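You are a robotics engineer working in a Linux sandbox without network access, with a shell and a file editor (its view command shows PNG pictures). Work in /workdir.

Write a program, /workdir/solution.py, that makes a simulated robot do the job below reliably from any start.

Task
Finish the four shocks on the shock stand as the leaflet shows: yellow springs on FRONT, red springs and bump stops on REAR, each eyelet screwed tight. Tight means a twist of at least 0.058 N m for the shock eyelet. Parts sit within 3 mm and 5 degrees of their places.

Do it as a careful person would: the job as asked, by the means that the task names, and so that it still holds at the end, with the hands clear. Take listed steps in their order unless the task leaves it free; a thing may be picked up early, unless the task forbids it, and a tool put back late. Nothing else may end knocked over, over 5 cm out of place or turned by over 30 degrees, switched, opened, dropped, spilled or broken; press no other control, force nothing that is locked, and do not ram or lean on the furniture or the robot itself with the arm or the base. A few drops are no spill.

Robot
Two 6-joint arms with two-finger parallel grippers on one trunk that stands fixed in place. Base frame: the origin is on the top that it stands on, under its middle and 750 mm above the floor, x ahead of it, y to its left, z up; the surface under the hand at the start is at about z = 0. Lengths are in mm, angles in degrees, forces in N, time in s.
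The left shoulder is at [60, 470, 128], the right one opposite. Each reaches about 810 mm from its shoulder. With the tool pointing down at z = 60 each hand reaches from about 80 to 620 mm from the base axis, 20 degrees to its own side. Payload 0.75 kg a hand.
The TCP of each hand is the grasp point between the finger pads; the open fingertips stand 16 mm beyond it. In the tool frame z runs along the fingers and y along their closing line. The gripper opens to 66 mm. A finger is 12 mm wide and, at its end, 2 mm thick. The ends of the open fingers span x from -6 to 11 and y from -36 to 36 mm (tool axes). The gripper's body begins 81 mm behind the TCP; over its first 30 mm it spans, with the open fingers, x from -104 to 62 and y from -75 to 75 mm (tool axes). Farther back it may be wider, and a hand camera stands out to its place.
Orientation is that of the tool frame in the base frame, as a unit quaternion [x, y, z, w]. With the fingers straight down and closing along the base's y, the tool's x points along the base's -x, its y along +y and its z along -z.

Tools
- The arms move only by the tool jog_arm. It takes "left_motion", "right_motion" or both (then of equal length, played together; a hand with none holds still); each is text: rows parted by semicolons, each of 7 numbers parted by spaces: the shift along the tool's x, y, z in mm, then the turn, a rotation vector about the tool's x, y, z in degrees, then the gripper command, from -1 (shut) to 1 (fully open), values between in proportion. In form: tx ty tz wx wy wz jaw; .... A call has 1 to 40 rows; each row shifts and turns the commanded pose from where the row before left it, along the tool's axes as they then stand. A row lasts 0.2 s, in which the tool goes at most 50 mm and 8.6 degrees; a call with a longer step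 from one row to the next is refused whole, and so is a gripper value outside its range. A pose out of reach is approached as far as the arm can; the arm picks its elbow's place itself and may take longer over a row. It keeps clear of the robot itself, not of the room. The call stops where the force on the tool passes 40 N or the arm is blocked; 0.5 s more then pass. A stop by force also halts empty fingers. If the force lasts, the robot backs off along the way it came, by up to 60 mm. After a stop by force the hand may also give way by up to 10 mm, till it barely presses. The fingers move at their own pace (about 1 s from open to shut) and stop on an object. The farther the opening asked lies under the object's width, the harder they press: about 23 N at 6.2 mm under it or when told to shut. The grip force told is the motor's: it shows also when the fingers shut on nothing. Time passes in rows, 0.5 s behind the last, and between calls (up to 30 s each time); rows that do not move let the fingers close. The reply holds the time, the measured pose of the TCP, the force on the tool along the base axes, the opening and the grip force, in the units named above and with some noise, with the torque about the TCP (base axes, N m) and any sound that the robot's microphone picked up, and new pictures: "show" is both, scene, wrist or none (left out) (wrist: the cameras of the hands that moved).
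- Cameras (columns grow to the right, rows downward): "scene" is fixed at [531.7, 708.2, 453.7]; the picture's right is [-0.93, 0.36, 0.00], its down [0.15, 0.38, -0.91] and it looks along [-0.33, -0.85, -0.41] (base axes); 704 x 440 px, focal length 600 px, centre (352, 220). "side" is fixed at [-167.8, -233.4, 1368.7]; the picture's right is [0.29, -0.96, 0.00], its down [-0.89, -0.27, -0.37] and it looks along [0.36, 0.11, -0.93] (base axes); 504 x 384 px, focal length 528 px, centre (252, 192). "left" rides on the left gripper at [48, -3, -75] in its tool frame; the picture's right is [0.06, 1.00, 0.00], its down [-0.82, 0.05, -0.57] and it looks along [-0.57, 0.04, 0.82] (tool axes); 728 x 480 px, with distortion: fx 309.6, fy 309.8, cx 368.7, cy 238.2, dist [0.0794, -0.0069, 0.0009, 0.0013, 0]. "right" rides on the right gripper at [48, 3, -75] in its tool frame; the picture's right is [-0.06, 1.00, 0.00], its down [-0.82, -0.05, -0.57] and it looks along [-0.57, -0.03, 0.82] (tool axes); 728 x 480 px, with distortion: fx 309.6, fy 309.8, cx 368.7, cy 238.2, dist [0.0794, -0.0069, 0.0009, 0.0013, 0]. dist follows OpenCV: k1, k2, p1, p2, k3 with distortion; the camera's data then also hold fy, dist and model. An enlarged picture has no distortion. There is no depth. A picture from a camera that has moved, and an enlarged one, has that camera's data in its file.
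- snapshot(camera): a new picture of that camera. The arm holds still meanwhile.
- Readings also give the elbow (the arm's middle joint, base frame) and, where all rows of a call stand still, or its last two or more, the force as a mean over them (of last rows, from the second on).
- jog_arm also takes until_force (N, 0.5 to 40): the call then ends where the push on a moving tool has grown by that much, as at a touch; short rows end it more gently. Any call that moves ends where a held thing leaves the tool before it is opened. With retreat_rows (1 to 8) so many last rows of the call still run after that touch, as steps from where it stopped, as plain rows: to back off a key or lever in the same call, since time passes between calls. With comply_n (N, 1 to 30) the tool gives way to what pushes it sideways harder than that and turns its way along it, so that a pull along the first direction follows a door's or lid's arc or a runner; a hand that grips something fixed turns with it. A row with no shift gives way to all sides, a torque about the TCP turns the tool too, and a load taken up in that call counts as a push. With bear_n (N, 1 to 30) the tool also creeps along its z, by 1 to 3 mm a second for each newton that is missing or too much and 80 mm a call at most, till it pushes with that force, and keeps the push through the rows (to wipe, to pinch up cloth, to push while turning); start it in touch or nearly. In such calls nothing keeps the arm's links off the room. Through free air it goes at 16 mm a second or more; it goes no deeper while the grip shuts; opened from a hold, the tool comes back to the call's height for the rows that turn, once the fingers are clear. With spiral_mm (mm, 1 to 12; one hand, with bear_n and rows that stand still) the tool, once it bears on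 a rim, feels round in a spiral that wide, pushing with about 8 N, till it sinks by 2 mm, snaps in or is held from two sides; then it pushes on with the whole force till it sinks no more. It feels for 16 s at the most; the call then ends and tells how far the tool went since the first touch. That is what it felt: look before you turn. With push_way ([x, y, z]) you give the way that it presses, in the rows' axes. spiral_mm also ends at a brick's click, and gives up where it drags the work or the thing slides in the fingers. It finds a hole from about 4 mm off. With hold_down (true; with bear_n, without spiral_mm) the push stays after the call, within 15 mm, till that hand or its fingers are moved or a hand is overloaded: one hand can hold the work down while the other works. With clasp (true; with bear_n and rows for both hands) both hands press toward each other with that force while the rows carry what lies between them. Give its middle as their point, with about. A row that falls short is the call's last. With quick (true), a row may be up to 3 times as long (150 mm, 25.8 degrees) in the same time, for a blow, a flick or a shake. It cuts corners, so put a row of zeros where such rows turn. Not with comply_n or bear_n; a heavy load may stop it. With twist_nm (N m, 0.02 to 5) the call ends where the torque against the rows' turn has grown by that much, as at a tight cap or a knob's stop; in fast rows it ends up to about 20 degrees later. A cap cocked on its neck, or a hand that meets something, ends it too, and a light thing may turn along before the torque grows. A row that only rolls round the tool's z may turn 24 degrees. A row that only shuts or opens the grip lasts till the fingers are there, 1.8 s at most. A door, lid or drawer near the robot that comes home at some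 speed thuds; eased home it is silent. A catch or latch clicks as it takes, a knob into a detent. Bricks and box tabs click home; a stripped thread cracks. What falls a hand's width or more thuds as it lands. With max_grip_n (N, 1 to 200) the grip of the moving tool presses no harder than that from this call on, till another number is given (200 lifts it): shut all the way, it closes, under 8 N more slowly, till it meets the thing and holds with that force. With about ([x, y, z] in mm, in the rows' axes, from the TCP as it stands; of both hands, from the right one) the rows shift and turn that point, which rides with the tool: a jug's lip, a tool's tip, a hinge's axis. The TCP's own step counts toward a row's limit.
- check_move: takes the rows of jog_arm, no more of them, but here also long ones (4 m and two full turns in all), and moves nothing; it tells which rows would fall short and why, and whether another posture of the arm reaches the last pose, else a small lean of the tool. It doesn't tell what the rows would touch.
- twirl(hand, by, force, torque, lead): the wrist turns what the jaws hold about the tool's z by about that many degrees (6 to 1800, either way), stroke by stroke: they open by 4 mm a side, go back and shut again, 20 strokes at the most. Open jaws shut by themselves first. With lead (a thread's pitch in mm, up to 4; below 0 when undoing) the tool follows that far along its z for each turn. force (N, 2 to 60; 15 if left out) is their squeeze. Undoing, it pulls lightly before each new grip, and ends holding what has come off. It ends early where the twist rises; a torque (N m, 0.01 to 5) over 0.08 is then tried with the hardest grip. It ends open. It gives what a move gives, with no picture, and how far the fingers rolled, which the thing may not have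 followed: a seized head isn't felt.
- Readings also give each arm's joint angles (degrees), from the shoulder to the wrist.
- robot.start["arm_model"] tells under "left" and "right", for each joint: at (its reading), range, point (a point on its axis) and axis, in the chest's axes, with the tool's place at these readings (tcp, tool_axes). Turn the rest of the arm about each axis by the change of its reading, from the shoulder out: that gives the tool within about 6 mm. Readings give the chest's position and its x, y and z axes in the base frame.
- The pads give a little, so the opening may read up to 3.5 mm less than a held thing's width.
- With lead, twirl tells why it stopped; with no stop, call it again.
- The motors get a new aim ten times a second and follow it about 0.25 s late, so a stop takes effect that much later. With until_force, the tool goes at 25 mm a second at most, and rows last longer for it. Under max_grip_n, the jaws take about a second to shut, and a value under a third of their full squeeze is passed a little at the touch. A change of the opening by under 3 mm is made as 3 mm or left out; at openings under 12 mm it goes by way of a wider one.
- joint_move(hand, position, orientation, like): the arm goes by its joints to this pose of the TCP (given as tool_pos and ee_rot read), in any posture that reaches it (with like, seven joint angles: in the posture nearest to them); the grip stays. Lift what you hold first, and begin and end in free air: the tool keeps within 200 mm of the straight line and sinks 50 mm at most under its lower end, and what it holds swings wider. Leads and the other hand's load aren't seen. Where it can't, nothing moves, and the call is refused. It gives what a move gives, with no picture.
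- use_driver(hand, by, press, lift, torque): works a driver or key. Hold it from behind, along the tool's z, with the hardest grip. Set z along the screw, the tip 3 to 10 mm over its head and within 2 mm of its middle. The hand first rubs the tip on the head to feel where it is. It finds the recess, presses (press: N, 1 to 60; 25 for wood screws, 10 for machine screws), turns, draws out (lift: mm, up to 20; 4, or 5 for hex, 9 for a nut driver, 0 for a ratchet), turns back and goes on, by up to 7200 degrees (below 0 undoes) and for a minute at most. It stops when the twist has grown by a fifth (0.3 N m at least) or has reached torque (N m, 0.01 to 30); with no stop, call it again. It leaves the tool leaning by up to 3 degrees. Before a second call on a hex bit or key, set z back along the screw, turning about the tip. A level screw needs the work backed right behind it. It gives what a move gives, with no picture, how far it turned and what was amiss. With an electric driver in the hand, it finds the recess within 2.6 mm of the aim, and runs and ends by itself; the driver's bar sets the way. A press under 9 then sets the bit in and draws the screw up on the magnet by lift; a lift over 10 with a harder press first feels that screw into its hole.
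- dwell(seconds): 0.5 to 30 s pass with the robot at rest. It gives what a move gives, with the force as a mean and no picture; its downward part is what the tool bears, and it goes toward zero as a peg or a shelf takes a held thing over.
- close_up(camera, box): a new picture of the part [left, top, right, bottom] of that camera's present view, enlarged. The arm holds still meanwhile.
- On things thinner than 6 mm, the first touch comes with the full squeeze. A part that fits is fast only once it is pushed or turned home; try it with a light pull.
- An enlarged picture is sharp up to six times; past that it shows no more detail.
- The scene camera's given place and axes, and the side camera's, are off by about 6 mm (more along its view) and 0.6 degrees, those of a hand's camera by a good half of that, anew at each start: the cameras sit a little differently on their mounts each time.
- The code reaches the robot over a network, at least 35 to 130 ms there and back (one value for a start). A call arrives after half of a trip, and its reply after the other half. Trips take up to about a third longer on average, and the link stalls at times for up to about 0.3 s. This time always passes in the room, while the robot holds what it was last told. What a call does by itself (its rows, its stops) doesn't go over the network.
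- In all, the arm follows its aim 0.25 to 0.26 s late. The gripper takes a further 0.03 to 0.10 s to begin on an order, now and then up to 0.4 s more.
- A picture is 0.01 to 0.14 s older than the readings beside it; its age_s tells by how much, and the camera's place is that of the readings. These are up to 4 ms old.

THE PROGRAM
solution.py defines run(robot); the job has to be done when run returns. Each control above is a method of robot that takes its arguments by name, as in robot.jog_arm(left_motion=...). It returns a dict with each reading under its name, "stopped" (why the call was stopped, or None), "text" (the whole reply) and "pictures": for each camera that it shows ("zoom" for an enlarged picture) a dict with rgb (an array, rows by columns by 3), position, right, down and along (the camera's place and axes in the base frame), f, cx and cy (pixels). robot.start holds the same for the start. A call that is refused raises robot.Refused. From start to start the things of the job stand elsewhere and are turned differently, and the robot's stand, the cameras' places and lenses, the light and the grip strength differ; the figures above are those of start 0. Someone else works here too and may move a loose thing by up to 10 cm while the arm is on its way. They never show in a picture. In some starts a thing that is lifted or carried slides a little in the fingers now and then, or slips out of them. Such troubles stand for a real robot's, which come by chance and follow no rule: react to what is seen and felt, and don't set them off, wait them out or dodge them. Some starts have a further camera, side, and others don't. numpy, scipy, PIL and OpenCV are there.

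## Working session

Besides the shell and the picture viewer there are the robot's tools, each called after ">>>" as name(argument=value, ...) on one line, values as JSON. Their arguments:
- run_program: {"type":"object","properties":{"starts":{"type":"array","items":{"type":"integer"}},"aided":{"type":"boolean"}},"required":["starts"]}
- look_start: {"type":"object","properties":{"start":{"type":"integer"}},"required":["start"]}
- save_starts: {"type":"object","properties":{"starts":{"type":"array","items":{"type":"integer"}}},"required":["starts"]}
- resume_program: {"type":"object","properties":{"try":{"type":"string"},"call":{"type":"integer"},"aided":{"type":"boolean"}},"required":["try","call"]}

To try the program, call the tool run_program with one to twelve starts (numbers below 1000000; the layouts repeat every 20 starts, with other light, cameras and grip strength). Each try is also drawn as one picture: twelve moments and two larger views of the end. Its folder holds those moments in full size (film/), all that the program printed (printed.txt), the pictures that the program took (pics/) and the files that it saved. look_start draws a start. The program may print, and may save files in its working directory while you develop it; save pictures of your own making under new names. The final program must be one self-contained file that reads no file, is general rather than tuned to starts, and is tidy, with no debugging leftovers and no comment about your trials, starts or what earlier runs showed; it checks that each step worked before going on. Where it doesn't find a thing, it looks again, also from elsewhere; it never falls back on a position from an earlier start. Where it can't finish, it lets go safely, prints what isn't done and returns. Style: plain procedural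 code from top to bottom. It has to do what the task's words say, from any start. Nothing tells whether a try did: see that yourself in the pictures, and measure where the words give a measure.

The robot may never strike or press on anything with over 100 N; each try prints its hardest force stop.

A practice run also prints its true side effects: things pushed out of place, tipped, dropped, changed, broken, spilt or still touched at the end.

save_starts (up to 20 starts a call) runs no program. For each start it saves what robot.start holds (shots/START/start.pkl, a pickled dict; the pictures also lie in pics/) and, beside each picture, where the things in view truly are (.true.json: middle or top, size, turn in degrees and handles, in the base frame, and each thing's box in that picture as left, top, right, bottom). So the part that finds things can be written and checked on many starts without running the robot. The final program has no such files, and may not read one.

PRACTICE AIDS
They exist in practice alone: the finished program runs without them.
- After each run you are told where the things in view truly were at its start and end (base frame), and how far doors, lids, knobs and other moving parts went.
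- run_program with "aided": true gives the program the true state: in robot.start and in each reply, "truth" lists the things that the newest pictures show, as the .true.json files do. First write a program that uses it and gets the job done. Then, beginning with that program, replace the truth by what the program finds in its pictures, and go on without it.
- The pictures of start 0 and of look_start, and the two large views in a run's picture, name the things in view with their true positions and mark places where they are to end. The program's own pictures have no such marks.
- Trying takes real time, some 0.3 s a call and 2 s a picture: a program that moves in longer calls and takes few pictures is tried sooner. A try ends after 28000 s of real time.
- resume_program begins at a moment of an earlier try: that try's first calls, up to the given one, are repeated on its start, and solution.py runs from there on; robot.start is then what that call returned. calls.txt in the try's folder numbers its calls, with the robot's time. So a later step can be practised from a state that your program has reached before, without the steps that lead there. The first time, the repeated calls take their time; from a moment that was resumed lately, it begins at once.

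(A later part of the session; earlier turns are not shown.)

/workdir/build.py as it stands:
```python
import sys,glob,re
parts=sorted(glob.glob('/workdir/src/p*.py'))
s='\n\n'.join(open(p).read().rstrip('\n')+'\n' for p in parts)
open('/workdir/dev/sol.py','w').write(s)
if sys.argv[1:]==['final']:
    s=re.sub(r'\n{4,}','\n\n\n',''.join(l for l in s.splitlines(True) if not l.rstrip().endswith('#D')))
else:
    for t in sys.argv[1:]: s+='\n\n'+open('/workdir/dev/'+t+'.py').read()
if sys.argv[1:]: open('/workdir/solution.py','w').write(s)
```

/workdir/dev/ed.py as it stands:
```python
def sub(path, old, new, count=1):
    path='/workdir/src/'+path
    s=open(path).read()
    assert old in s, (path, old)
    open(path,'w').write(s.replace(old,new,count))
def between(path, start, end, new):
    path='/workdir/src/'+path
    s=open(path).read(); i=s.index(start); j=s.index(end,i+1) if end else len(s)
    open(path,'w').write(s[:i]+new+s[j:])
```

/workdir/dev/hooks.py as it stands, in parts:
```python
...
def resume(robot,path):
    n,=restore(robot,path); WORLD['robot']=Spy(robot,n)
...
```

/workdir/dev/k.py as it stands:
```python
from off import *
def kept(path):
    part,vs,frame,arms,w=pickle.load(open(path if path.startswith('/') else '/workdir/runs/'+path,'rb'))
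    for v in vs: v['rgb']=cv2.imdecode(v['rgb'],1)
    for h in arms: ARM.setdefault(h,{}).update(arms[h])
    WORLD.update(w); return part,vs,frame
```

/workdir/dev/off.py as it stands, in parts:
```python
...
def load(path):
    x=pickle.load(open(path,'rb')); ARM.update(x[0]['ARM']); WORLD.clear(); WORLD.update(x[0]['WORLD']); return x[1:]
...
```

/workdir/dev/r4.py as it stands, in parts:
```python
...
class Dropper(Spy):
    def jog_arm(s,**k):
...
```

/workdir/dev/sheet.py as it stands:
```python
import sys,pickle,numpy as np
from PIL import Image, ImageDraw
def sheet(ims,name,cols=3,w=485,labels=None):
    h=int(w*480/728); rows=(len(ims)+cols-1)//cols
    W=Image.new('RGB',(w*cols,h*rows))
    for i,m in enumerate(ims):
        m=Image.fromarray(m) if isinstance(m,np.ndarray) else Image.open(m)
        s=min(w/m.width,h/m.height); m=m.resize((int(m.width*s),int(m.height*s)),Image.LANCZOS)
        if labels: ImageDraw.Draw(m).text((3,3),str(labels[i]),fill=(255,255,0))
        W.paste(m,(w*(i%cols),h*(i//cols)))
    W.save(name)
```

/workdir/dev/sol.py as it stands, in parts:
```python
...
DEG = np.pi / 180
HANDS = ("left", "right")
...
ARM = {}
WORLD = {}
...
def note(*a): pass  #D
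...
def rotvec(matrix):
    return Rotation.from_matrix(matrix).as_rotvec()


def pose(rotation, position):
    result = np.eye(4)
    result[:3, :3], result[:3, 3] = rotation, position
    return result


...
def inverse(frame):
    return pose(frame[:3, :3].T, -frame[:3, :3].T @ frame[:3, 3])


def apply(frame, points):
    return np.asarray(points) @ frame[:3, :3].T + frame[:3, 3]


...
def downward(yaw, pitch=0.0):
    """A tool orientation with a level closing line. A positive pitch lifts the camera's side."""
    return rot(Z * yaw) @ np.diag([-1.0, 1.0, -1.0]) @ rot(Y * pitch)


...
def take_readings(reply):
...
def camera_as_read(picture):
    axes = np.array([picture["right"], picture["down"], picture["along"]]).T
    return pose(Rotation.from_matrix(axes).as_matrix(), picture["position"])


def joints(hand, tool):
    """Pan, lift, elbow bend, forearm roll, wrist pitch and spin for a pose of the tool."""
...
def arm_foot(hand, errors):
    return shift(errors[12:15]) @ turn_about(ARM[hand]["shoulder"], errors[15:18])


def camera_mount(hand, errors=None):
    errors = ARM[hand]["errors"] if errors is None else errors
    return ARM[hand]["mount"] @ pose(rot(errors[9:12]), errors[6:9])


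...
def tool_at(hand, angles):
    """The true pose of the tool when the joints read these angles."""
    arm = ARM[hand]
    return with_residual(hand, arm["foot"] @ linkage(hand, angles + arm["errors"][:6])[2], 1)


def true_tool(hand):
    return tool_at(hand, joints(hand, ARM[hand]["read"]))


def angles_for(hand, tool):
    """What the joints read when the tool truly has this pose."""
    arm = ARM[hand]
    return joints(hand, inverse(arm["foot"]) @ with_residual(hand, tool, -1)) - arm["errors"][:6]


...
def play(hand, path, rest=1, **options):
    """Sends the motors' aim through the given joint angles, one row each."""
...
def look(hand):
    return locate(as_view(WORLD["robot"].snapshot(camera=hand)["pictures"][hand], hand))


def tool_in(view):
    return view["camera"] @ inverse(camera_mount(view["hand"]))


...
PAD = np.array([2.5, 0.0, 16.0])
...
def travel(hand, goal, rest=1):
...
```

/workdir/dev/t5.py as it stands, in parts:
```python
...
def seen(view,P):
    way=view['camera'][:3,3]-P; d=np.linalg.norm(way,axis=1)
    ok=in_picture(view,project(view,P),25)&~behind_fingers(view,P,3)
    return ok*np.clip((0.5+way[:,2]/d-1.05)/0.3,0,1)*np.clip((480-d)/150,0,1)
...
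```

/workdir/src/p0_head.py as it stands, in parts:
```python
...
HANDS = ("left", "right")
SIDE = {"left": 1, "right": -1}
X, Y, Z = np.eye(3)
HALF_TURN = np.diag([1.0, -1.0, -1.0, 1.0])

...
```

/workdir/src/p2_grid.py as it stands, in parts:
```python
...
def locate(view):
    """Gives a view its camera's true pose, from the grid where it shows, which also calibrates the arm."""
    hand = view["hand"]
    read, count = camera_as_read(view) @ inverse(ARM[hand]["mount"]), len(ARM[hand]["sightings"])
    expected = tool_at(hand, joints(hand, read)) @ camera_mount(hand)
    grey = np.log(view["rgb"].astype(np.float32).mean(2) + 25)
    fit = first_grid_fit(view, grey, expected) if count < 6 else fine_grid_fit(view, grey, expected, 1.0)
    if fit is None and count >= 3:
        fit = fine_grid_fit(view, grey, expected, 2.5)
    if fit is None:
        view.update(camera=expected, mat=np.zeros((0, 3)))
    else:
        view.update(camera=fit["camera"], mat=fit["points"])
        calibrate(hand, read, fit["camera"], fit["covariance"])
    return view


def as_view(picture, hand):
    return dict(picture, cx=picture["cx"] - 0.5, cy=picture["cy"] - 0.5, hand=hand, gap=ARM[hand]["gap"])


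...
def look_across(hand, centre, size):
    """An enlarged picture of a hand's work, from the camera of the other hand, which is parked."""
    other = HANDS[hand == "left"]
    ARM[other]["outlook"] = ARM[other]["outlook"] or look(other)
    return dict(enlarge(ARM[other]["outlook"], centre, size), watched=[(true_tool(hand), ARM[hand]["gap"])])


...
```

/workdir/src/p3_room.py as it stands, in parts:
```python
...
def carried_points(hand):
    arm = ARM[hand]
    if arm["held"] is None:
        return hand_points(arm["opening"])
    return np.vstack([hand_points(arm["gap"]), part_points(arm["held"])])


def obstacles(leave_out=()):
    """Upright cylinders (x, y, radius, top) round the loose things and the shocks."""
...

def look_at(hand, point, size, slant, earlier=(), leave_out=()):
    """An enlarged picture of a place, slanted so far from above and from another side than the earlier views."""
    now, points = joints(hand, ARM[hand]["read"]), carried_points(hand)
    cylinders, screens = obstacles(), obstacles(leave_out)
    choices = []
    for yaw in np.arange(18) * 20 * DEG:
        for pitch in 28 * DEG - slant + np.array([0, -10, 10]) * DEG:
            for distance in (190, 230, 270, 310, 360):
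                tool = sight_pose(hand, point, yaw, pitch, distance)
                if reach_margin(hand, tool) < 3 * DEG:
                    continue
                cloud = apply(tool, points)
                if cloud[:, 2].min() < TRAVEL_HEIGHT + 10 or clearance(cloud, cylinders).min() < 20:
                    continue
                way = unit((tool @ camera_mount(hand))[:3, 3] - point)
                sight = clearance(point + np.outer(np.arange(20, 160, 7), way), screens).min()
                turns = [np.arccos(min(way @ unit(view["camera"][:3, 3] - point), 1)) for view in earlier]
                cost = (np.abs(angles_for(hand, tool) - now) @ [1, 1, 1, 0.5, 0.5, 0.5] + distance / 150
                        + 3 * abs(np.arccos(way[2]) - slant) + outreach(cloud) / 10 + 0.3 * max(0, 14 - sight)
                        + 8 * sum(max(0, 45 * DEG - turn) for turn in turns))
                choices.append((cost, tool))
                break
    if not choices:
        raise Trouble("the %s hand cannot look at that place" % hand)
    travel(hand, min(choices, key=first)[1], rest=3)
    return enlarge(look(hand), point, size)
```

```bash
cd /workdir && cat runs/037_start59/log.txt | sed -E 's/ +/ /g; s/\[ /[/g; s/0\.00/0/g' | cut -c1-170; ls runs/037_start59/kept
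```

```text
 538 641 examine eyelet [258.90 -355.77 30.20] [260.09 -356.13 29.92] 0.17 1.78 0.46
 538 641 grip right 2.47 -89.74 -20 False
 541 645 last look [-0.09 -0.05 0.02] 42.00 0.58
 542 647 hover [-2.21 2.49 -1.18]
 543 648 hover [1.25 1.00 -0.71]
 544 649 hover [0.54 -0.41 0.24]
 545 650 nudge [-0.26 0.29 -0.48] [0 1.07 0.69 -0 -1.66 0] [0.07 -0.01 0.12 0 -0.19 0.10] [0.60 0.10 1.00] 19.20
 546 650 nudge [0.50 -0.05 -0.41] [0 1.15 0.58 -0.32 -1.54 0.79] [0.02 0.22 -0.11 -0.14 0.04 -0.05] [-0.10 -0.20 1.70] 19.20
 547 651 shut [0.02 -0.24 -0.52] 5.90
 548 654 nudge [0.67 0.97 0.26] [0 -2.11 -1.07 0.41 2.78 -0.95] [0.02 0.09 -0.20 0.07 0.01 -0.25] [0.40 0.70 -2.20] 5.90
 548 654 mount eyelet -84.00 136.19 3.00 0.96 70.88
 554 669 held [-1.84 0.68 -0.46] [-0.25 1.71 1.30] (9.60 0.29) (30.46 0.47)
 554 670 stand [-0.23 0.48 -0.03] [0.01 -0.01 0.17] 268.77 0.39
 555 672 hover [0.02 -0.07 -3.00]
 556 674 hover [-0.78 -0.56 -0.57]
 557 676 hover [-1.88 -0.10 -2.65]
 558 677 hover [0.03 1.17 0.40]
 559 679 hover [0.06 -0.41 0.02]
 562 682 PROBE before read [0.06 -0.41 4.02] cam [1.66 0.59 3.67] seen [1.68 0.49 3.52] axis [0 -0.17] 0.46 4
 563 685 sink [0.36 0.06 8.26] 5 [-4.10 -4.80 8.00] 5.90
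 566 689 PROBE after read [0.36 0.06 0.26] cam [2.23 1.29 -0.08] seen [2.19 1.15 -0.13] axis [0.74 0.13] 0.50 4
 567 697 sink [-1.29 -1.35 3.96] 16 [-4.60 -6.20 4.60] 5.90
 570 702 PROBE after read [-1.29 -1.35 -4.04] cam [0.45 -0.15 -4.29] seen [0.79 -0.26 -4.29] axis [1.14 0.79] 0.54 4
 573 706 held [0.14 -0.02 -0.06] [0.11 0.42 -0.50] (35.20 0.50) (36.24 0.51)
 573 706 depth 4.20
 575 711 nudge [0.35 -0.32 -0.80] [0 -0.32 -2.41 -0.01 2.54 1.00] [0.02 0.37 -0.41 -0.17 0.48 0.04] [0.40 -0.30 -1.10] 18.90
 578 714 on shock eyelet [-0.24 -0.14 3.02] [0.21 -0.01 134.62] 25.07 0.39
 578 714 END
0538_examine.pkl
0541_last.pkl
0554_held.pkl
0562_probebefore.pkl
0566_probeafter.pkl
0570_probeafter.pkl
0573_held.pkl
0578_seat.pkl
```

```bash
cd /workdir && cat > dev/e3.py <<'E'
import copy
def measure(hand):
    saved=copy.deepcopy(ARM[hand]); before=true_tool(hand); v=look(hand); tool=tool_in(v)
    ARM[hand].clear(); ARM[hand].update(saved)
    return angles_for(hand,tool)-joints(hand,ARM[hand]['read']), apply(tool,PAD)-apply(before,PAD)
def run(robot):
    try:
        resume(robot,'036_start59/eyelet-84.pkl')
        for hand,yaw,pitch,y in(('right',136,-20,-215),('right',136,0,-215),('right',46,0,-215),('left',-44,-20,60),('left',-44,0,60)):
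            goal=pose(downward(yaw*DEG,pitch*DEG),[330,y,195]); travel(hand,goal,rest=3); look(hand)
            a=angles_for(hand,goal)-ARM[hand]['sag']; note(hand,yaw,pitch,a/DEG)
            for j in range(6):
                r=[]
                for s in(1,-1):
                    e=np.eye(6)[j]*s*2*DEG
                    play(hand,[a-e*k for k in(0.5,1,1,0.6,0.3,0)],rest=2); r.append(measure(hand))
                note('  joint',j,(r[0][0]-r[1][0])/DEG,r[0][1]-r[1][1])
    except Exception: note(traceback.format_exc()); print(traceback.format_exc(-3))
    note('END')
E
python3 build.py hooks e3
```

```text
(no output)
```

>>> resume_program(try="036_start59", call=530)

```text
start 59: the program ran to its end; ended at 1204 s after 134 calls; force stops 0; side effects: none; picture: runs/038_start59/film.png
truly, at the start (base frame, mm): preload collar middle [366.0, 95.0, 21.0], turned -41.0 degrees; short spring middle [430.0, 143.0, 47.0], turned -90.0 degrees; spring cup middle [447.0, -168.0, 22.0], turned 16.0 degrees; preload collar middle [529.0, -334.0, 5.0], turned -120.0 degrees; short spring middle [430.0, -235.0, 47.0], turned -90.0 degrees; spring cup middle [332.0, -429.0, 6.0], turned -13.0 degrees; preload collar middle [476.0, 10.0, 21.0], turned -118.0 degrees; long spring middle [430.0, 85.0, 54.0], turned -90.0 degrees; spring cup middle [334.0, 265.0, 6.0], turned 118.0 degrees; bump stop middle [430.0, 201.0, 22.0], turned -90.0 degrees; preload collar middle [267.0, -418.0, 5.0], turned -83.0 degrees; long spring middle [430.0, -293.0, 54.0], turned -90.0 degrees; spring cup middle [478.0, -331.0, 22.0], turned -164.0 degrees; bump stop middle [412.0, -346.0, 22.0], turned 122.0 degrees; shock eyelet middle [266.0, 221.0, 21.0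], turned 173.0 degrees; shock eyelet middle [270.0, -351.0, 30.0], turned -90.0 degrees
truly, at the end (base frame, mm): preload collar middle [350.0, 9.0, 51.0], turned -56.0 degrees; short spring middle [350.0, 10.0, 86.0], turned -90.0 degrees; spring cup middle [351.0, -46.0, 120.0], turned 46.0 degrees; preload collar middle [351.0, -103.0, 51.0], turned 0.0 degrees; short spring middle [351.0, -46.0, 86.0], turned -89.0 degrees; spring cup middle [351.0, -158.0, 134.0], turned 118.0 degrees; preload collar middle [351.0, -46.0, 51.0], turned -179.0 degrees; long spring middle [351.0, -102.0, 93.0], turned -61.0 degrees; spring cup middle [350.0, 10.0, 120.0], turned -31.0 degrees; bump stop middle [350.0, -102.0, 108.0], turned -41.0 degrees; preload collar middle [351.0, -159.0, 51.0], turned 110.0 degrees; long spring middle [351.0, -158.0, 93.0], turned -75.0 degrees; spring cup middle [351.0, -102.0, 134.0], turned -101.0 degrees; bump stop middle [350.0, -159.0, 108.0], turned 95.0 degrees; shock eyelet middle [265.0, 221.0, 21.0], turned 173.0 degrees; shock eyelet middle [270.0, -351.0, 30.0], turned -90.0 degrees
```

```bash
cd /workdir && cat runs/038_start59/log.txt | cut -c1-170
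```

```text
 534    6 right 136 -20 [  32.79  -73.24   78.89   20.05   86.84 -104.53]
 538   11   joint 0 [-0.01 -0.06  0.05 -0.02 -0.04 -0.03] [-0.01 -0.17  0.08]
 542   15   joint 1 [ 0.09  0.02 -0.02 -0.13  0.05  0.20] [-0.26 -0.03 -0.13]
 546   21   joint 2 [-0.02 -0.02  0.03  0.03 -0.04  0.01] [ 0.02 -0.00  0.02]
 550   26   joint 3 [ 0.06 -0.13  0.12 -0.04 -0.17  0.20] [-0.22  0.17  0.14]
 554   31   joint 4 [ 0.00  0.02 -0.04  0.01  0.07 -0.09] [-0.10  0.01  0.08]
 558   36   joint 5 [-0.02  0.02 -0.02  0.01  0.05 -0.10] [-0.00 -0.08 -0.02]
 560   38 right 136 0 [ 42.86 -75.34  79.34   0.52  83.65 -93.00]
 564   43   joint 0 [-0.03  0.03 -0.01 -0.00 -0.02 -0.12] [ 0.26 -0.07 -0.16]
 568   48   joint 1 [ 0.02  0.01  0.02 -0.04 -0.03  0.20] [ 0.03  0.05 -0.11]
 572   53   joint 2 [-0.01  0.03 -0.01  0.03  0.00 -0.02] [ 0.02  0.04 -0.14]
 576   57   joint 3 [-0.04 -0.04  0.07  0.03 -0.03 -0.05] [-0.03 -0.27 -0.13]
 580   62   joint 4 [ 0.00 -0.02  0.04 -0.00 -0.03 -0.01] [-0.07 -0.03 -0.09]
 584   67   joint 5 [-0.01 -0.01  0.02 -0.01 -0.02  0.00] [ 0.05 -0.06 -0.01]
 586   70 right 46 0 [ 42.88 -75.34  79.33   0.51  83.64  -2.97]
 590   75   joint 0 [ 0.04 -0.03  0.07 -0.03 -0.05  0.14] [-0.20 -0.00 -0.16]
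 594   79   joint 1 [-0.01  0.03 -0.03  0.04 -0.01  0.07] [ 0.07  0.20 -0.06]
 598   84   joint 2 [-0.03  0.01  0.03  0.05 -0.06 -0.05] [ 0.09  0.08 -0.21]
 602   91   joint 3 [ 0.01 -0.03  0.00 -0.04  0.07  0.10] [-0.16 -0.25  0.21]
 606   96   joint 4 [ 0.02 -0.09  0.13  0.01 -0.06  0.01] [-0.45 -0.14 -0.04]
 610  100   joint 5 [-0.02 -0.07  0.10  0.04 -0.14  0.07] [-0.01  0.02 -0.04]
 614  106 left -44 -20 [-58.33 -66.48  69.85   7.59  64.87 -12.92]
 618  110   joint 0 [ 0.03  0.05 -0.07 -0.08  0.09 -0.01] [-0.01  0.02 -0.15]
 622  115   joint 1 [-0.03  0.10 -0.18  0.08  0.23 -0.07] [ 0.08  0.04  0.09]
 626  120   joint 2 [-0.02  0.03 -0.03 -0.00  0.03  0.05] [-0.16 -0.13 -0.16]
 630  124   joint 3 [-0.01 -0.02  0.03  0.01  0.01 -0.02] [-0.13  0.10 -0.04]
 634  129   joint 4 [-0.04 -0.07  0.11  0.13 -0.12 -0.15] [ 0.01  0.09  0.03]
 638  133   joint 5 [-0.03  0.01 -0.05 -0.00  0.04  0.03] [-0.19 -0.19  0.18]
 640  135 left -44 0 [-56.44 -51.55  44.52   2.54  94.68  -9.78]
 644  139   joint 0 [ 0.01  0.13 -0.23 -0.13  0.17 -0.08] [-0.20 -0.38  0.07]
 648  144   joint 1 [-0.07 -0.06  0.08  0.15 -0.04 -0.04] [-0.13  0.11  0.11]
 652  147   joint 2 [ 0.07  0.05 -0.11 -0.14  0.07  0.08] [ 0.16 -0.07  0.10]
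 656  151   joint 3 [-0.02  0.01 -0.01  0.07 -0.05  0.01] [ 0.21 -0.14 -0.02]
 660  156   joint 4 [ 0.05  0.09 -0.16 -0.10  0.07  0.11] [ 0.26 -0.22  0.06]
 664  160   joint 5 [-0.03 -0.06  0.07  0.04 -0.01  0.01] [-0.22  0.12  0.12]
 664  160 END
```

```bash
cd /workdir && cat > dev/t49.py <<'E'
from k import *
load('/workdir/runs/036_start59/eyelet-84.pkl')
for f in ['037_start59/kept/0554','037_start59/kept/0562','037_start59/kept/0566','037_start59/kept/0570','037_start59/kept/0573','036_start59/kept/0553','036_start59/kept/0564','036_start59/kept/0577','036_start59/kept/0588','036_start59/kept/0603','036_start59/kept/0645','036_start59/kept/0657']:
    part,vs,frame=kept(glob.glob('/workdir/runs/'+f+'*')[0]); v=vs[0]; h=v['hand']
    ARM[h]['foot']=arm_foot(h,ARM[h]['errors']); ARM[h]['residual']=None
    read=camera_as_read(v)@inverse(ARM[h]['mount']); model=tool_at(h,joints(h,read)); seen=tool_in(v)
    P=np.array([2.5,0,35])
    print(f,apply(seen,P)-apply(model,P),rotvec(seen[:3,:3]@model[:3,:3].T)/DEG,'ang',joints(h,read)/DEG,'\n     err',ARM[h]['errors'][:6]/DEG,ARM[h]['errors'][6:9],ARM[h]['errors'][9:12]/DEG,ARM[h]['errors'][12:15], 'cam-read',(v['camera']@inverse(camera_as_read(v))@np.r_[340,-163,150,1])[:3])
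E
python3 dev/t49.py
```

```text
037_start59/kept/0554 [-0.02  0.31 -0.03] [ 0.01 -0.02 -0.01] ang [ 38.05 -65.01  68.66  20.19  87.72 -98.91] 
     err [ 0.12 -0.10 -0.54 -0.62  1.11 -0.12] [ 0.71 -0.86 -6.16] [ 0.07  0.10  0.14] [-9.63 -5.08 -0.74] cam-read [ 332.70 -175.50  153.09]
037_start59/kept/0562 [-0.15  0.24  0.06] [ 0.02 -0.01 -0.01] ang [  36.48  -64.50   71.45   22.25   85.41 -101.14] 
     err [ 0.12 -0.10 -0.54 -0.62  1.11 -0.12] [ 0.70 -0.87 -6.12] [ 0.07  0.10  0.14] [-9.64 -5.08 -0.71] cam-read [ 332.50 -175.27  152.90]
037_start59/kept/0566 [-0.17  0.01  0.01] [ 0.01 -0.03 -0.02] ang [  36.48  -63.40   70.63   22.34   86.16 -101.18] 
     err [ 0.12 -0.10 -0.54 -0.62  1.11 -0.12] [ 0.71 -0.86 -6.15] [ 0.07  0.10  0.14] [-9.63 -5.08 -0.73] cam-read [ 332.58 -175.45  152.90]
037_start59/kept/0570 [-0.11  0.08 -0.25] [ 0.03 -0.01 -0.01] ang [  36.52  -62.64   70.32   22.21   87.13 -101.08] 
     err [ 0.12 -0.10 -0.54 -0.62  1.11 -0.12] [ 0.71 -0.87 -6.14] [ 0.07  0.10  0.14] [-9.64 -5.08 -0.73] cam-read [ 332.76 -175.25  152.66]
037_start59/kept/0573 [-0.07  0.11 -0.19] [ 0.03 -0.01 -0.01] ang [  36.52  -62.63   70.31   22.20   87.12 -101.09] 
     err [ 0.12 -0.10 -0.54 -0.62  1.11 -0.12] [ 0.71 -0.87 -6.15] [ 0.07  0.10  0.14] [-9.64 -5.08 -0.73] cam-read [ 332.79 -175.22  152.72]
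036_start59/kept/0553 [-0.08 -0.00  0.18] [ 0.00 -0.01 -0.00] ang [ 38.19 -65.25  68.85  19.88  87.63 -98.84] 
     err [ 0.11 -0.11 -0.55 -0.62  1.11 -0.13] [ 0.72 -0.82 -6.24] [ 0.07  0.09  0.14] [-9.65 -5.05 -0.87] cam-read [ 332.67 -175.82  153.33]
036_start59/kept/0564 [-0.11  0.02 -0.14] [ 0.00 -0.01 -0.00] ang [  37.14  -64.48   69.53   20.58   86.77 -101.59] 
     err [ 0.11 -0.11 -0.55 -0.62  1.11 -0.13] [ 0.72 -0.82 -6.23] [ 0.07  0.10  0.14] [-9.65 -5.05 -0.85] cam-read [ 332.68 -175.62  152.89]
036_start59/kept/0577 [-0.22  0.04  0.11] [ 0.00 -0.01 -0.01] ang [  37.33  -64.22   69.79   20.58   86.62 -101.69] 
     err [ 0.11 -0.10 -0.54 -0.62  1.11 -0.12] [ 0.72 -0.83 -6.21] [ 0.07  0.10  0.14] [-9.66 -5.05 -0.82] cam-read [ 332.61 -175.49  153.17]
036_start59/kept/0588 [-0.13  0.06  0.11] [-0.00  0.00 -0.01] ang [  37.58  -64.08   69.83   20.50   86.22 -101.37] 
     err [ 0.12 -0.10 -0.54 -0.62  1.11 -0.12] [ 0.72 -0.83 -6.21] [ 0.06  0.10  0.14] [-9.67 -5.06 -0.81] cam-read [ 332.71 -175.44  153.22]
036_start59/kept/0603 [-0.08 -0.06 -0.12] [-0.01 -0.01  0.01] ang [  37.63  -64.08   69.72   20.39   86.52 -101.27] 
     err [ 0.12 -0.10 -0.54 -0.62  1.11 -0.12] [ 0.72 -0.83 -6.20] [ 0.06  0.10  0.14] [-9.67 -5.07 -0.81] cam-read [ 332.77 -175.57  153.00]
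036_start59/kept/0645 [-0.14 -0.03  0.05] [-0.02  0.00  0.01] ang [ 46.75 -66.83  70.41   0.58  85.39  91.03] 
     err [ 0.12 -0.10 -0.54 -0.62  1.11 -0.13] [ 0.74 -0.81 -6.23] [ 0.06  0.09  0.15] [-9.67 -5.10 -0.81] cam-read [ 327.80 -167.05  155.42]
036_start59/kept/0657 [-0.20 -0.12  0.22] [-0.02 -0.02 -0.00] ang [ 46.92 -64.22  69.77   0.28  85.71  90.82] 
     err [ 0.12 -0.11 -0.54 -0.62  1.11 -0.13] [ 0.73 -0.81 -6.23] [ 0.06  0.09  0.15] [-9.66 -5.10 -0.82] cam-read [ 327.84 -166.76  155.62]
```

```bash
cd /workdir && ls runs/037_start59 runs/037_start59/pics | head -50; tail -22 runs/037_start59/calls.txt | cut -c1-200; python3 - <<'E'
import pickle,numpy as np
np.set_printoptions(precision=4,suppress=True)
x=pickle.load(open('/workdir/runs/036_start59/eyelet-84.pkl','rb'))[0]
for h in x['ARM']: print(h,x['ARM'][h]['mount'],x['ARM'][h]['residual'][1:],x['ARM'][h]['links'])
E
```

```text
runs/037_start59:
calls.txt
film
film.png
kept
log.txt
pics
printed.txt
solution.py

runs/037_start59/pics:
581_zoom.json
581_zoom.png
585_right.json
585_right.png
586_zoom.json
586_zoom.png
588_right.json
588_right.png
589_zoom.json
589_zoom.png
591_right.json
591_right.png
592_zoom.json
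592_zoom.png
602_right.json
602_right.png
603_zoom.json
603_zoom.png
604_left.json
604_left.png
605_zoom.json
605_zoom.png
612_right.json
612_right.png
613_zoom.json
613_zoom.png
614_zoom.json
614_zoom.png
616_right.json
616_right.png
617_zoom.json
617_zoom.png
618_zoom.json
618_zoom.png
620_right.json
620_right.png
621_zoom.json
621_zoom.png
622_zoom.json
557 1075.8 s jog_arm
558 1078.4 s jog_arm
559 1080.8 s jog_arm
560 1080.8 s snapshot
561 1081.2 s close_up
562 1081.3 s close_up
563 1083.3 s jog_arm
564 1083.3 s snapshot
565 1083.7 s close_up
566 1083.8 s close_up
567 1087.9 s jog_arm
568 1088.1 s snapshot
569 1088.6 s close_up
570 1088.7 s close_up
571 1088.9 s snapshot
572 1089.3 s close_up
573 1089.4 s close_up
574 1091.4 s jog_arm
575 1093.2 s jog_arm
576 1095.2 s jog_arm
577 1095.3 s snapshot
578 1095.7 s close_up
left [[  0.0613  -0.8163  -0.5743  47.9327]
 [  0.9981   0.0493   0.0366  -2.3962]
 [ -0.0016  -0.5755   0.8178 -74.2825]
 [  0.       0.       0.       1.    ]] (array([ 0.0949, -0.0069, -0.0037]), array([ 0.0001,  0.0004, -0.    ])) [305.8854 300.0047 199.7455]
right [[ -0.0594  -0.8173  -0.5732  47.0728]
 [  0.9982  -0.0495  -0.0328   3.7822]
 [ -0.0015  -0.5741   0.8188 -74.6082]
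 [  0.       0.       0.       1.    ]] (array([-0.0693,  0.1601, -0.1294]), array([-0.0003, -0.0005, -0.0002])) [305.8773 299.969  199.741 ]
```

```bash
cd /workdir && cat > dev/t50.py <<'E'
from off import *
for n in range(20):
    s=pickle.load(open('/workdir/shots/%d/start.pkl'%n,'rb')); out=[]
    for h in HANDS:
        r=pose(Rotation.from_quat(s[h+'_ee_rot']).as_matrix(),s[h+'_tool_pos']); m=inverse(r)@camera_as_read(s['pictures'][h]); out+=[m[:3,3],rotvec(m[:3,:3])/DEG]
    print(n,*out)
print({k:v for k,v in s['pictures']['right'].items() if k!='rgb'}); print(s['right_tool_pos'],s['right_ee_rot'],s['arm_model']['right'])
E
python3 dev/t50.py
cat > dev/e4.py <<'E'
def run(robot):
    try:
        resume(robot,'036_start59/eyelet-84.pkl'); R=WORLD['robot']
        for hand,yaw,pitch,y in(('right',136,-20,-215),('right',46,0,-215),('left',-44,-20,60)):
            goal=pose(downward(yaw*DEG,pitch*DEG),[330,y,195]); travel(hand,goal,rest=3)
            note(hand,'start mount',ARM[hand]['mount'][:3,3])
            for jaw in(1,1,0,0,-0.6,-1,-1,1):
                r=take_readings(R.jog_arm(**{hand+'_motion':';'.join(['0 0 0 0 0 0 %f'%jaw]*3)},show='wrist'))
                m=inverse(ARM[hand]['read'])@camera_as_read(r['pictures'][hand])
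                m2=inverse(ARM[hand]['read'])@camera_as_read(R.snapshot(camera=hand)['pictures'][hand])
                note('  ',jaw,ARM[hand]['gap'],m[:3,3],m2[:3,3],rotvec(m[:3,:3])/DEG)
    except Exception: note(traceback.format_exc()); print(traceback.format_exc(-3))
    note('END')
E
python3 build.py hooks e4
```

```text
0 [ 48.32  -2.89 -74.49] [-28.05 -26.39  83.51] [ 48.28   3.70 -74.49] [-26.86 -28.50  90.19]
1 [ 48.18  -2.89 -74.58] [-27.94 -26.38  83.64] [ 48.47   3.50 -74.19] [-26.76 -28.50  90.26]
2 [ 47.42  -2.99 -74.30] [-28.04 -26.36  83.54] [ 46.88   2.48 -74.39] [-26.82 -28.47  90.23]
3 [ 47.33  -2.44 -74.30] [-27.99 -26.46  83.60] [ 46.87   3.53 -74.52] [-26.85 -28.48  90.29]
4 [ 47.69  -3.60 -74.30] [-28.00 -26.54  83.70] [ 48.73   1.94 -74.37] [-26.80 -28.63  90.28]
5 [ 47.57  -3.03 -74.50] [-28.03 -26.43  83.56] [ 47.69   1.74 -74.56] [-26.81 -28.54  90.23]
6 [ 47.38  -2.79 -74.49] [-28.01 -26.63  83.56] [ 47.19   1.84 -74.67] [-26.83 -28.66  90.16]
7 [ 48.82  -2.75 -73.98] [-28.10 -26.34  83.57] [ 48.38   3.89 -74.68] [-26.83 -28.39  90.26]
8 [ 47.73  -2.35 -74.09] [-28.21 -26.54  83.59] [ 46.62   2.83 -74.32] [-26.91 -28.52  90.13]
9 [ 48.13  -2.45 -74.39] [-28.10 -26.43  83.58] [ 46.82   3.52 -74.52] [-26.92 -28.45  90.29]
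10 [ 48.18  -2.59 -74.29] [-28.15 -26.51  83.53] [ 47.14   3.18 -74.92] [-26.97 -28.47  90.20]
11 [ 47.53  -2.45 -74.18] [-28.23 -26.36  83.56] [ 46.62   2.38 -74.31] [-26.95 -28.40  90.23]
12 [ 48.02  -3.45 -74.29] [-28.15 -26.55  83.58] [ 48.64   1.70 -74.35] [-26.90 -28.57  90.21]
13 [ 48.03  -2.24 -74.18] [-28.04 -26.56  83.56] [ 47.42   3.73 -74.62] [-26.88 -28.59  90.25]
14 [ 47.43  -2.79 -74.50] [-28.07 -26.32  83.60] [ 46.92   2.52 -74.50] [-26.93 -28.41  90.33]
15 [ 47.84  -2.60 -74.47] [-28.20 -26.42  83.62] [ 46.41   3.06 -74.73] [-26.95 -28.53  90.20]
16 [ 47.83  -2.49 -74.38] [-28.15 -26.56  83.75] [ 46.78   3.33 -74.60] [-26.88 -28.57  90.31]
17 [ 47.52  -3.44 -74.31] [-28.21 -26.41  83.55] [ 48.13   1.83 -74.48] [-26.96 -28.48  90.21]
18 [ 48.09  -2.19 -74.47] [-27.93 -26.54  83.64] [ 47.35   3.93 -74.60] [-26.71 -28.53  90.36]
19 [ 47.33  -3.30 -74.21] [-28.03 -26.41  83.56] [ 48.28   1.54 -74.25] [-26.85 -28.51  90.19]
{'position': array([ 261.50, -169.80,  312.50]), 'right': array([ 0.05,  1.00, -0.01]), 'down': array([ 0.82, -0.04,  0.57]), 'along': array([ 0.56, -0.04, -0.82]), 'f': 309.6, 'cx': 368.7, 'cy': 238.2, 'fy': 309.8, 'dist': array([ 0.08, -0.01,  0.00,  0.00,  0.00]), 'model': 'radial', 'age_s': 0.051}
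[308.9, -172.1, 237.7] [-0.003, 1.0, -0.007, -0.006] {'at': [50.11, 6.33, 0.0, 80.28, 0.05, 94.43, 49.74], 'range': [[-175.0, 175.0], [-104.0, 70.0], [0.0, 0.0], [2.0, 178.0], [-175.0, 175.0], [-105.0, 126.0], [-175.0, 175.0]], 'point': [[60.0, -470.0, -48.0], [60.0, -470.0, 0.0], [60.0, -470.0, 0.0], [119.2, -399.2, 291.6], [247.2, -246.0, 303.4], [311.3, -169.4, 309.3], [310.0, -170.8, 204.6]], 'axis': [[0.0, 0.0, 1.0], [-0.7672, 0.6414, 0.0], [0.0, 0.0, 0.0], [-0.7672, 0.6414, 0.0], [0.6402, 0.7659, 0.059], [-0.7673, 0.6413, 0.0009], [-0.0124, -0.0134, -0.9998]], 'slides': [False, False, False, False, False, False, False], 'tcp': [308.9, -172.1, 109.6], 'tool_axes': [[-0.9999, -0.0056, 0.0117], [-0.0058, 0.9999, -0.0133], [-0.0116, -0.0134, -0.9998]]}
```

>>> resume_program(try="036_start59", call=530)

```text
start 59: the program ran to its end; ended at 1079 s after 55 calls; force stops 0; side effects: none; picture: runs/039_start59/film.png
truly, at the start (base frame, mm): preload collar middle [366.0, 95.0, 21.0], turned -41.0 degrees; short spring middle [430.0, 143.0, 47.0], turned -90.0 degrees; spring cup middle [447.0, -168.0, 22.0], turned 16.0 degrees; preload collar middle [529.0, -334.0, 5.0], turned -120.0 degrees; short spring middle [430.0, -235.0, 47.0], turned -90.0 degrees; spring cup middle [332.0, -429.0, 6.0], turned -13.0 degrees; preload collar middle [476.0, 10.0, 21.0], turned -118.0 degrees; long spring middle [430.0, 85.0, 54.0], turned -90.0 degrees; spring cup middle [334.0, 265.0, 6.0], turned 118.0 degrees; bump stop middle [430.0, 201.0, 22.0], turned -90.0 degrees; preload collar middle [267.0, -418.0, 5.0], turned -83.0 degrees; long spring middle [430.0, -293.0, 54.0], turned -90.0 degrees; spring cup middle [478.0, -331.0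, 22.0], turned -164.0 degrees; bump stop middle [412.0, -346.0, 22.0], turned 122.0 degrees; shock eyelet middle [266.0, 221.0, 21.0], turned 173.0 degrees; shock eyelet middle [270.0, -351.0, 30.0], turned -90.0 degrees
truly, at the end (base frame, mm): preload collar middle [350.0, 9.0, 51.0], turned -56.0 degrees; short spring middle [350.0, 10.0, 86.0], turned -90.0 degrees; spring cup middle [351.0, -46.0, 120.0], turned 46.0 degrees; preload collar middle [351.0, -103.0, 51.0], turned 0.0 degrees; short spring middle [351.0, -46.0, 86.0], turned -89.0 degrees; spring cup middle [351.0, -158.0, 134.0], turned 118.0 degrees; preload collar middle [351.0, -46.0, 51.0], turned -179.0 degrees; long spring middle [351.0, -102.0, 93.0], turned -61.0 degrees; spring cup middle [350.0, 10.0, 120.0], turned -31.0 degrees; bump stop middle [350.0, -102.0, 108.0], turned -41.0 degrees; preload collar middle [351.0, -159.0, 51.0], turned 110.0 degrees; long spring middle [351.0, -158.0, 93.0], turned -75.0 degrees; spring cup middle [351.0, -102.0, 134.0], turned -101.0 degrees; bump stop middle [350.0, -159.0, 108.0], turned 95.0 degrees; shock eyelet middle [265.0, 221.0, 21.0], turned 173.0 degrees; shock eyelet middle [270.0, -351.0, 30.0], turned -90.0 degrees
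```

```bash
cd /workdir && cat runs/039_start59/log.txt | cut -c1-170
```

```text
 533    3 right start mount [ 47.07   3.78 -74.61]
 535    5    1 65.80 [ 47.78   1.65 -74.52] [ 47.78   1.65 -74.52] [-26.86 -28.52  90.14]
 537    7    1 65.80 [ 47.78   1.65 -74.52] [ 47.78   1.65 -74.52] [-26.89 -28.50  90.15]
 539    9    0 32.90 [ 47.85   1.95 -74.31] [ 47.85   1.95 -74.31] [-26.99 -28.64  90.15]
 541   11    0 32.90 [ 47.85   1.95 -74.31] [ 47.85   1.95 -74.31] [-27.01 -28.64  90.15]
 543   12    -0.60 12.90 [ 47.75   1.35 -74.36] [ 47.75   1.35 -74.36] [-26.95 -28.44  90.10]
 545   14    -1 0.00 [ 47.93   1.61 -74.32] [ 47.93   1.61 -74.32] [-26.97 -28.66  90.07]
 547   16    -1 0.00 [ 48.23   1.68 -74.53] [ 48.26   1.68 -74.44] [-26.98 -28.66  90.07]
 549   18    1 65.50 [ 47.98   1.49 -74.55] [ 47.98   1.49 -74.55] [-26.95 -28.45  90.11]
 550   20 right start mount [ 47.07   3.78 -74.61]
 552   21    1 65.50 [ 46.67   2.71 -74.55] [ 46.67   2.71 -74.55] [-26.96 -28.41  90.14]
 554   23    1 65.50 [ 46.66   3.13 -74.65] [ 46.66   3.13 -74.75] [-27.00 -28.45  90.13]
 556   25    0 32.50 [ 46.75   3.36 -74.77] [ 46.75   3.36 -74.77] [-26.90 -28.40  90.17]
 558   26    0 32.50 [ 46.75   3.21 -74.57] [ 46.75   3.21 -74.57] [-26.94 -28.42  90.16]
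 560   28    -0.60 13.60 [ 47.03   3.13 -74.38] [ 47.03   3.13 -74.38] [-27.05 -28.55  90.13]
 562   30    -1 0.00 [ 46.70   3.07 -74.50] [ 46.70   3.07 -74.50] [-26.96 -28.48  90.15]
 564   32    -1 0.00 [ 46.84   2.93 -74.40] [ 46.84   2.93 -74.40] [-26.99 -28.51  90.14]
 566   34    1 66.10 [ 46.72   3.08 -74.52] [ 46.72   3.08 -74.52] [-26.91 -28.44  90.16]
 569   38 left start mount [ 47.93  -2.40 -74.28]
 571   40    1 65.50 [ 48.62  -2.79 -74.59] [ 48.62  -2.79 -74.59] [-28.05 -26.31  83.63]
 573   42    1 65.50 [ 48.55  -2.71 -74.56] [ 48.55  -2.71 -74.56] [-28.05 -26.31  83.63]
 575   44    0 32.50 [ 48.46  -2.55 -74.61] [ 48.50  -2.56 -74.52] [-28.10 -26.29  83.62]
 577   46    0 32.50 [ 48.46  -2.55 -74.61] [ 48.53  -2.63 -74.64] [-28.09 -26.28  83.63]
 579   48    -0.60 13.60 [ 48.64  -2.42 -74.38] [ 48.64  -2.42 -74.38] [-27.95 -26.35  83.60]
 581   49    -1 0.00 [ 48.68  -2.38 -74.50] [ 48.68  -2.38 -74.50] [-28.09 -26.46  83.71]
 583   51    -1 0.00 [ 48.51  -2.38 -74.60] [ 48.51  -2.38 -74.60] [-27.98 -26.39  83.67]
 585   53    1 65.50 [ 48.51  -2.46 -74.73] [ 48.51  -2.46 -74.73] [-28.05 -26.36  83.61]
 585   53 END
```

```bash
cd /workdir && cp -r src v/src_036 && cat > /tmp/p1.py <<'E'
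import sys; sys.path.insert(0,'/workdir/dev')
from ed import *
sub('p2_grid.py','''    hand = view["hand"]
    read, count = camera_as_read(view) @ inverse(ARM[hand]["mount"]), len(ARM[hand]["sightings"])
    expected = tool_at(hand, joints(hand, read)) @ camera_mount(hand)''','''    hand, read = view["hand"], view["read"]
    expected, count = tool_at(hand, joints(hand, read)) @ camera_mount(hand), len(ARM[hand]["sightings"])''')
sub('p2_grid.py','''    return dict(picture, cx=picture["cx"] - 0.5, cy=picture["cy"] - 0.5, hand=hand, gap=ARM[hand]["gap"])''',
'''    return dict(picture, cx=picture["cx"] - 0.5, cy=picture["cy"] - 0.5, hand=hand, read=ARM[hand]["read"],
                gap=ARM[hand]["gap"])''')
sub('p2_grid.py','other = HANDS[hand == "left"]','other = OTHER[hand]')
sub('p0_head.py','SIDE = {"left": 1, "right": -1}\n','SIDE = {"left": 1, "right": -1}\nOTHER = {"left": "right", "right": "left"}\n')
between('p3_room.py','def look_at(','    choices = []','''def sight_choices(hand, point, slant, earlier, leave_out):
    """The poses from which a hand can look at a place, each with its cost."""
    now, points = joints(hand, ARM[hand]["read"]), carried_points(hand)
    cylinders, screens = obstacles(), obstacles(leave_out)
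''')
E
cat dev/ed.py; python3 /tmp/p1.py; sed -n '/^def sight_choices/,$p' src/p3_room.py; sed -n 1,149p src/p2_grid.py
```

```text
def sub(path, old, new, count=1):
    path='/workdir/src/'+path
    s=open(path).read()
    assert old in s, (path, old)
    open(path,'w').write(s.replace(old,new,count))
def between(path, start, end, new):
    path='/workdir/src/'+path
    s=open(path).read(); i=s.index(start); j=s.index(end,i+1) if end else len(s)
    open(path,'w').write(s[:i]+new+s[j:])
def sight_choices(hand, point, slant, earlier, leave_out):
    """The poses from which a hand can look at a place, each with its cost."""
    now, points = joints(hand, ARM[hand]["read"]), carried_points(hand)
    cylinders, screens = obstacles(), obstacles(leave_out)
    choices = []
    for yaw in np.arange(18) * 20 * DEG:
        for pitch in 28 * DEG - slant + np.array([0, -10, 10]) * DEG:
            for distance in (190, 230, 270, 310, 360):
                tool = sight_pose(hand, point, yaw, pitch, distance)
                if reach_margin(hand, tool) < 3 * DEG:
                    continue
                cloud = apply(tool, points)
                if cloud[:, 2].min() < TRAVEL_HEIGHT + 10 or clearance(cloud, cylinders).min() < 20:
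                    continue
                way = unit((tool @ camera_mount(hand))[:3, 3] - point)
                sight = clearance(point + np.outer(np.arange(20, 160, 7), way), screens).min()
                turns = [np.arccos(min(way @ unit(view["camera"][:3, 3] - point), 1)) for view in earlier]
                cost = (np.abs(angles_for(hand, tool) - now) @ [1, 1, 1, 0.5, 0.5, 0.5] + distance / 150
                        + 3 * abs(np.arccos(way[2]) - slant) + outreach(cloud) / 10 + 0.3 * max(0, 14 - sight)
                        + 8 * sum(max(0, 45 * DEG - turn) for turn in turns))
                choices.append((cost, tool))
                break
    if not choices:
        raise Trouble("the %s hand cannot look at that place" % hand)
    travel(hand, min(choices, key=first)[1], rest=3)
    return enlarge(look(hand), point, size)
# ---------------------------------------------------------------- pictures, and the camera's place from the mat's grid

def rays(view, pixels):
    """Directions in the camera's frame, with a depth of one."""
    matrix = np.array([[view["f"], 0, view["cx"]], [0, view.get("fy", view["f"]), view["cy"]], [0, 0, 1.0]])
    flat = cv2.undistortPoints(np.asarray(pixels, float).reshape(-1, 1, 2), matrix,
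                               np.asarray(view.get("dist", np.zeros(5)), float)).reshape(-1, 2)
    return np.c_[flat, np.ones(len(flat))]


def project(view, points, camera=None):
    camera = view["camera"] if camera is None else camera
    local = (points - camera[:3, 3]) @ camera[:3, :3]
    depth = np.maximum(local[..., 2], 1e-3)
    x, y = np.clip(local[..., 0] / depth, -2, 2), np.clip(local[..., 1] / depth, -2, 2)
    if "dist" in view:
        k1, k2, p1, p2, k3 = view["dist"]
        r = x * x + y * y
        gain = 1 + r * (k1 + r * (k2 + r * k3))
        x, y = x * gain + 2 * p1 * x * y + p2 * (r + 2 * x * x), y * gain + p1 * (r + 2 * y * y) + 2 * p2 * x * y
    return np.stack([view["f"] * x + view["cx"], view.get("fy", view["f"]) * y + view["cy"]], -1)


def in_picture(view, pixels, border=1):
    height, width = view["rgb"].shape[:2]
    return ((pixels[..., 0] > border) & (pixels[..., 0] < width - 1 - border)
            & (pixels[..., 1] > border) & (pixels[..., 1] < height - 1 - border))


def sample(image, pixels):
    flat = pixels.astype(np.float32).reshape(len(pixels), -1, 2)
    values = cv2.remap(image, flat[..., 0], flat[..., 1], cv2.INTER_LINEAR, borderMode=cv2.BORDER_REPLICATE)
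    return values.reshape(pixels.shape[:-1] + image.shape[2:])


def on_level(camera, directions, height):
    directions = directions @ camera[:3, :3].T
    depth = (height - camera[2, 3]) / np.minimum(directions[:, 2], -1e-3)
    return camera[:3, 3] + directions * depth[:, None], depth


def top_view(view, image, camera, xs, ys, height=MAT_Z):
    points = np.stack(np.broadcast_arrays(xs[:, None], ys[None, :], height), -1).astype(np.float32)
    pixels = project(view, points, camera.astype(np.float32))
    return sample(image, pixels), in_picture(view, pixels)


def peak(values):
    return np.clip(0.5 * (values[0] - values[2]) / np.minimum(values[0] - 2 * values[1] + values[2], -1e-9), -1, 1)


def grid_waves(fine, valid):
    """For patches of a top view that show the grid: their middles and the grid's two wave vectors."""
    size, bins = 56, np.arange(-36, 37) / 256
    transform = np.exp(-2j * np.pi * np.outer(bins, np.arange(size))) * np.hanning(size)
    along, across = np.meshgrid(bins, bins, indexing="ij")
    sector = (along > 0.075) & (along < 0.13) & (np.abs(across) < 0.3 * along)
    band = np.abs(np.hypot(along, across) - 0.1) < 0.04
    middles, waves = [], []
    for i in range(0, len(fine) - size, 24):
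        for j in range(0, len(fine) - size, 24):
            if valid[i:i + size, j:j + size].mean() < 0.8:
                continue
            spectrum = np.abs(transform @ fine[i:i + size, j:j + size] @ transform.T)
            found = []
            for power in (spectrum, spectrum.T):
                a, b = np.unravel_index(np.argmax(power * sector), power.shape)
                if power[a, b] >= max(4 * np.median(power[band]), power[a - 1:a + 2, b - 1:b + 2].max()):
                    found.append([bins[a] + peak(power[a - 1:a + 2, b]) / 256,
                                  bins[b] + peak(power[a, b - 1:b + 2]) / 256])
            if len(found) == 2:
                middles.append([i + 27.5, j + 27.5])
                waves.append([found[0], found[1][::-1]])
    return np.array(middles), np.array(waves)


def rough_grid_fit(view, grey, camera):
    """Finds the camera's attitude and height from the grid's look, and its place within one cell."""
    xs, ys = camera[0, 3] + np.arange(-320, 320.0), camera[1, 3] + np.arange(-320, 320.0)

    def fine_detail():
        image, valid = top_view(view, grey, camera, xs, ys)
        return np.clip(image - cv2.GaussianBlur(image, (0, 0), 3), -0.04, 0.04) * valid, valid

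    for _ in range(2):
        middles, waves = grid_waves(*fine_detail())
        if len(middles) < 4:
            return None
        offsets = np.c_[middles - 320, np.full(len(middles), MAT_Z - camera[2, 3])]

        def misfit(change):
            def moved(points):
                turned = points @ rot(change[:3]).T
                return turned[:, :2] / turned[:, 2:] * points[:, 2:] * (1 + change[3])
            slopes = np.stack([moved(offsets + axis) - moved(offsets) for axis in (X, Y)], 2)
            return np.r_[(slopes - 10 * waves).ravel(), 0.02 * change]

        change = np.zeros(4)
        for scale in (0.02, 0.007):
            change = least_squares(misfit, change, loss="cauchy", f_scale=scale).x
        good = np.abs(misfit(change)[:-4].reshape(-1, 4)).max(1) < 0.04
        if good.sum() < 3:
            return None
        directions = offsets[good] @ camera[:3, :3]
        camera = pose(rot(change[:3]) @ camera[:3, :3], camera[:3, 3] + Z * (camera[2, 3] - MAT_Z) * change[3])
    patches = on_level(camera, directions, MAT_Z)[0]
    middle = patches[np.argmin(np.linalg.norm(patches - patches.mean(0), axis=1))]
    weight = sum(np.outer(np.exp(-(xs - x) ** 2 / 400), np.exp(-(ys - y) ** 2 / 400))
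                 * np.exp(-((x - middle[0]) ** 2 + (y - middle[1]) ** 2) / 2e4) for x, y, _ in patches)
    fine = fine_detail()[0] * weight
    phases = np.angle([fine.sum(1) @ np.exp(0.2j * np.pi * xs), fine.sum(0) @ np.exp(0.2j * np.pi * ys)])
    return shift(np.r_[-phases / (0.2 * np.pi), 0]) @ camera


def grid_line_points(view, grey, camera):
    """The brightest line across each side of each cell: ray, axis, strength and cell."""
    half = int(np.clip((camera[2, 3] - MAT_Z) * 1.6, 200, 330) // 10)
    corner = np.round(camera[:2, 3] / 10) * 10 - half * 10
    steps = np.arange(40 * half + 20) * 0.5 - 5
    image, valid = top_view(view, grey, camera, corner[0] + steps, corner[1] + steps)
    found = []
    for axis, (values, seen) in enumerate(((image, valid), (image.T, valid.T))):
        values = values[:, 10:-10].reshape(len(steps), 2 * half, 20)[:, :, 3:18].mean(2)
        values = cv2.GaussianBlur(values, (1, 0), sigmaX=0.01, sigmaY=1.4)
        seen = seen[:, 10:-10].reshape(2 * half + 1, 20, 2 * half, 20).all((1, 3))
        ridge = 2 * values - np.roll(values, 2, 0) - np.roll(values, -2, 0)
        ridge, values = (a.reshape(2 * half + 1, 20, 2 * half).transpose(0, 2, 1) for a in (ridge, values))
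        best = ridge[..., 2:19].argmax(2) + 2
        around = [np.take_along_axis(ridge, (best + k)[..., None], 2)[..., 0] for k in (-1, 0, 1)]
        strength = around[1]
        good = (seen & (strength > 0.004) & (strength < 0.25) & (np.ptp(values, axis=2) < 0.04 + 3 * strength)
                & (np.abs(values[..., -1] - values[..., 0]) < 0.06 + strength))
        line, cell = np.nonzero(good)
        rows = np.zeros((len(line), 7))
        rows[:, axis] = corner[axis] + line * 10 + ((best + peak(around))[good] - 10) * 0.5
        rows[:, 1 - axis] = corner[1 - axis] + cell * 10 + 5
        rows[:, 2], rows[:, 3], rows[:, 4] = MAT_Z, axis, strength[good]
        rows[:, 5 + axis], rows[:, 6 - axis] = line, cell
        found.append(rows)
    found = np.vstack(found)
    local = apply(inverse(camera), found[:, :3])
    return local / local[:, 2:], found[:, 3].astype(int), found[:, 4], found[:, 5:].astype(int)


def fine_grid_fit(view, grey, camera, trust):
    """Moves the camera until the lines seen lie on the grid. trust is how far off it may be, in mm."""
    start = camera
    prior = np.diag(np.r_[[trust] * 3, [trust / 250] * 3] ** -2)
    for scales in ((1.5, 1, 0.7), (0.7, 0.5, 0.35), (0.35, 0.3))[trust < 2:]:
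```

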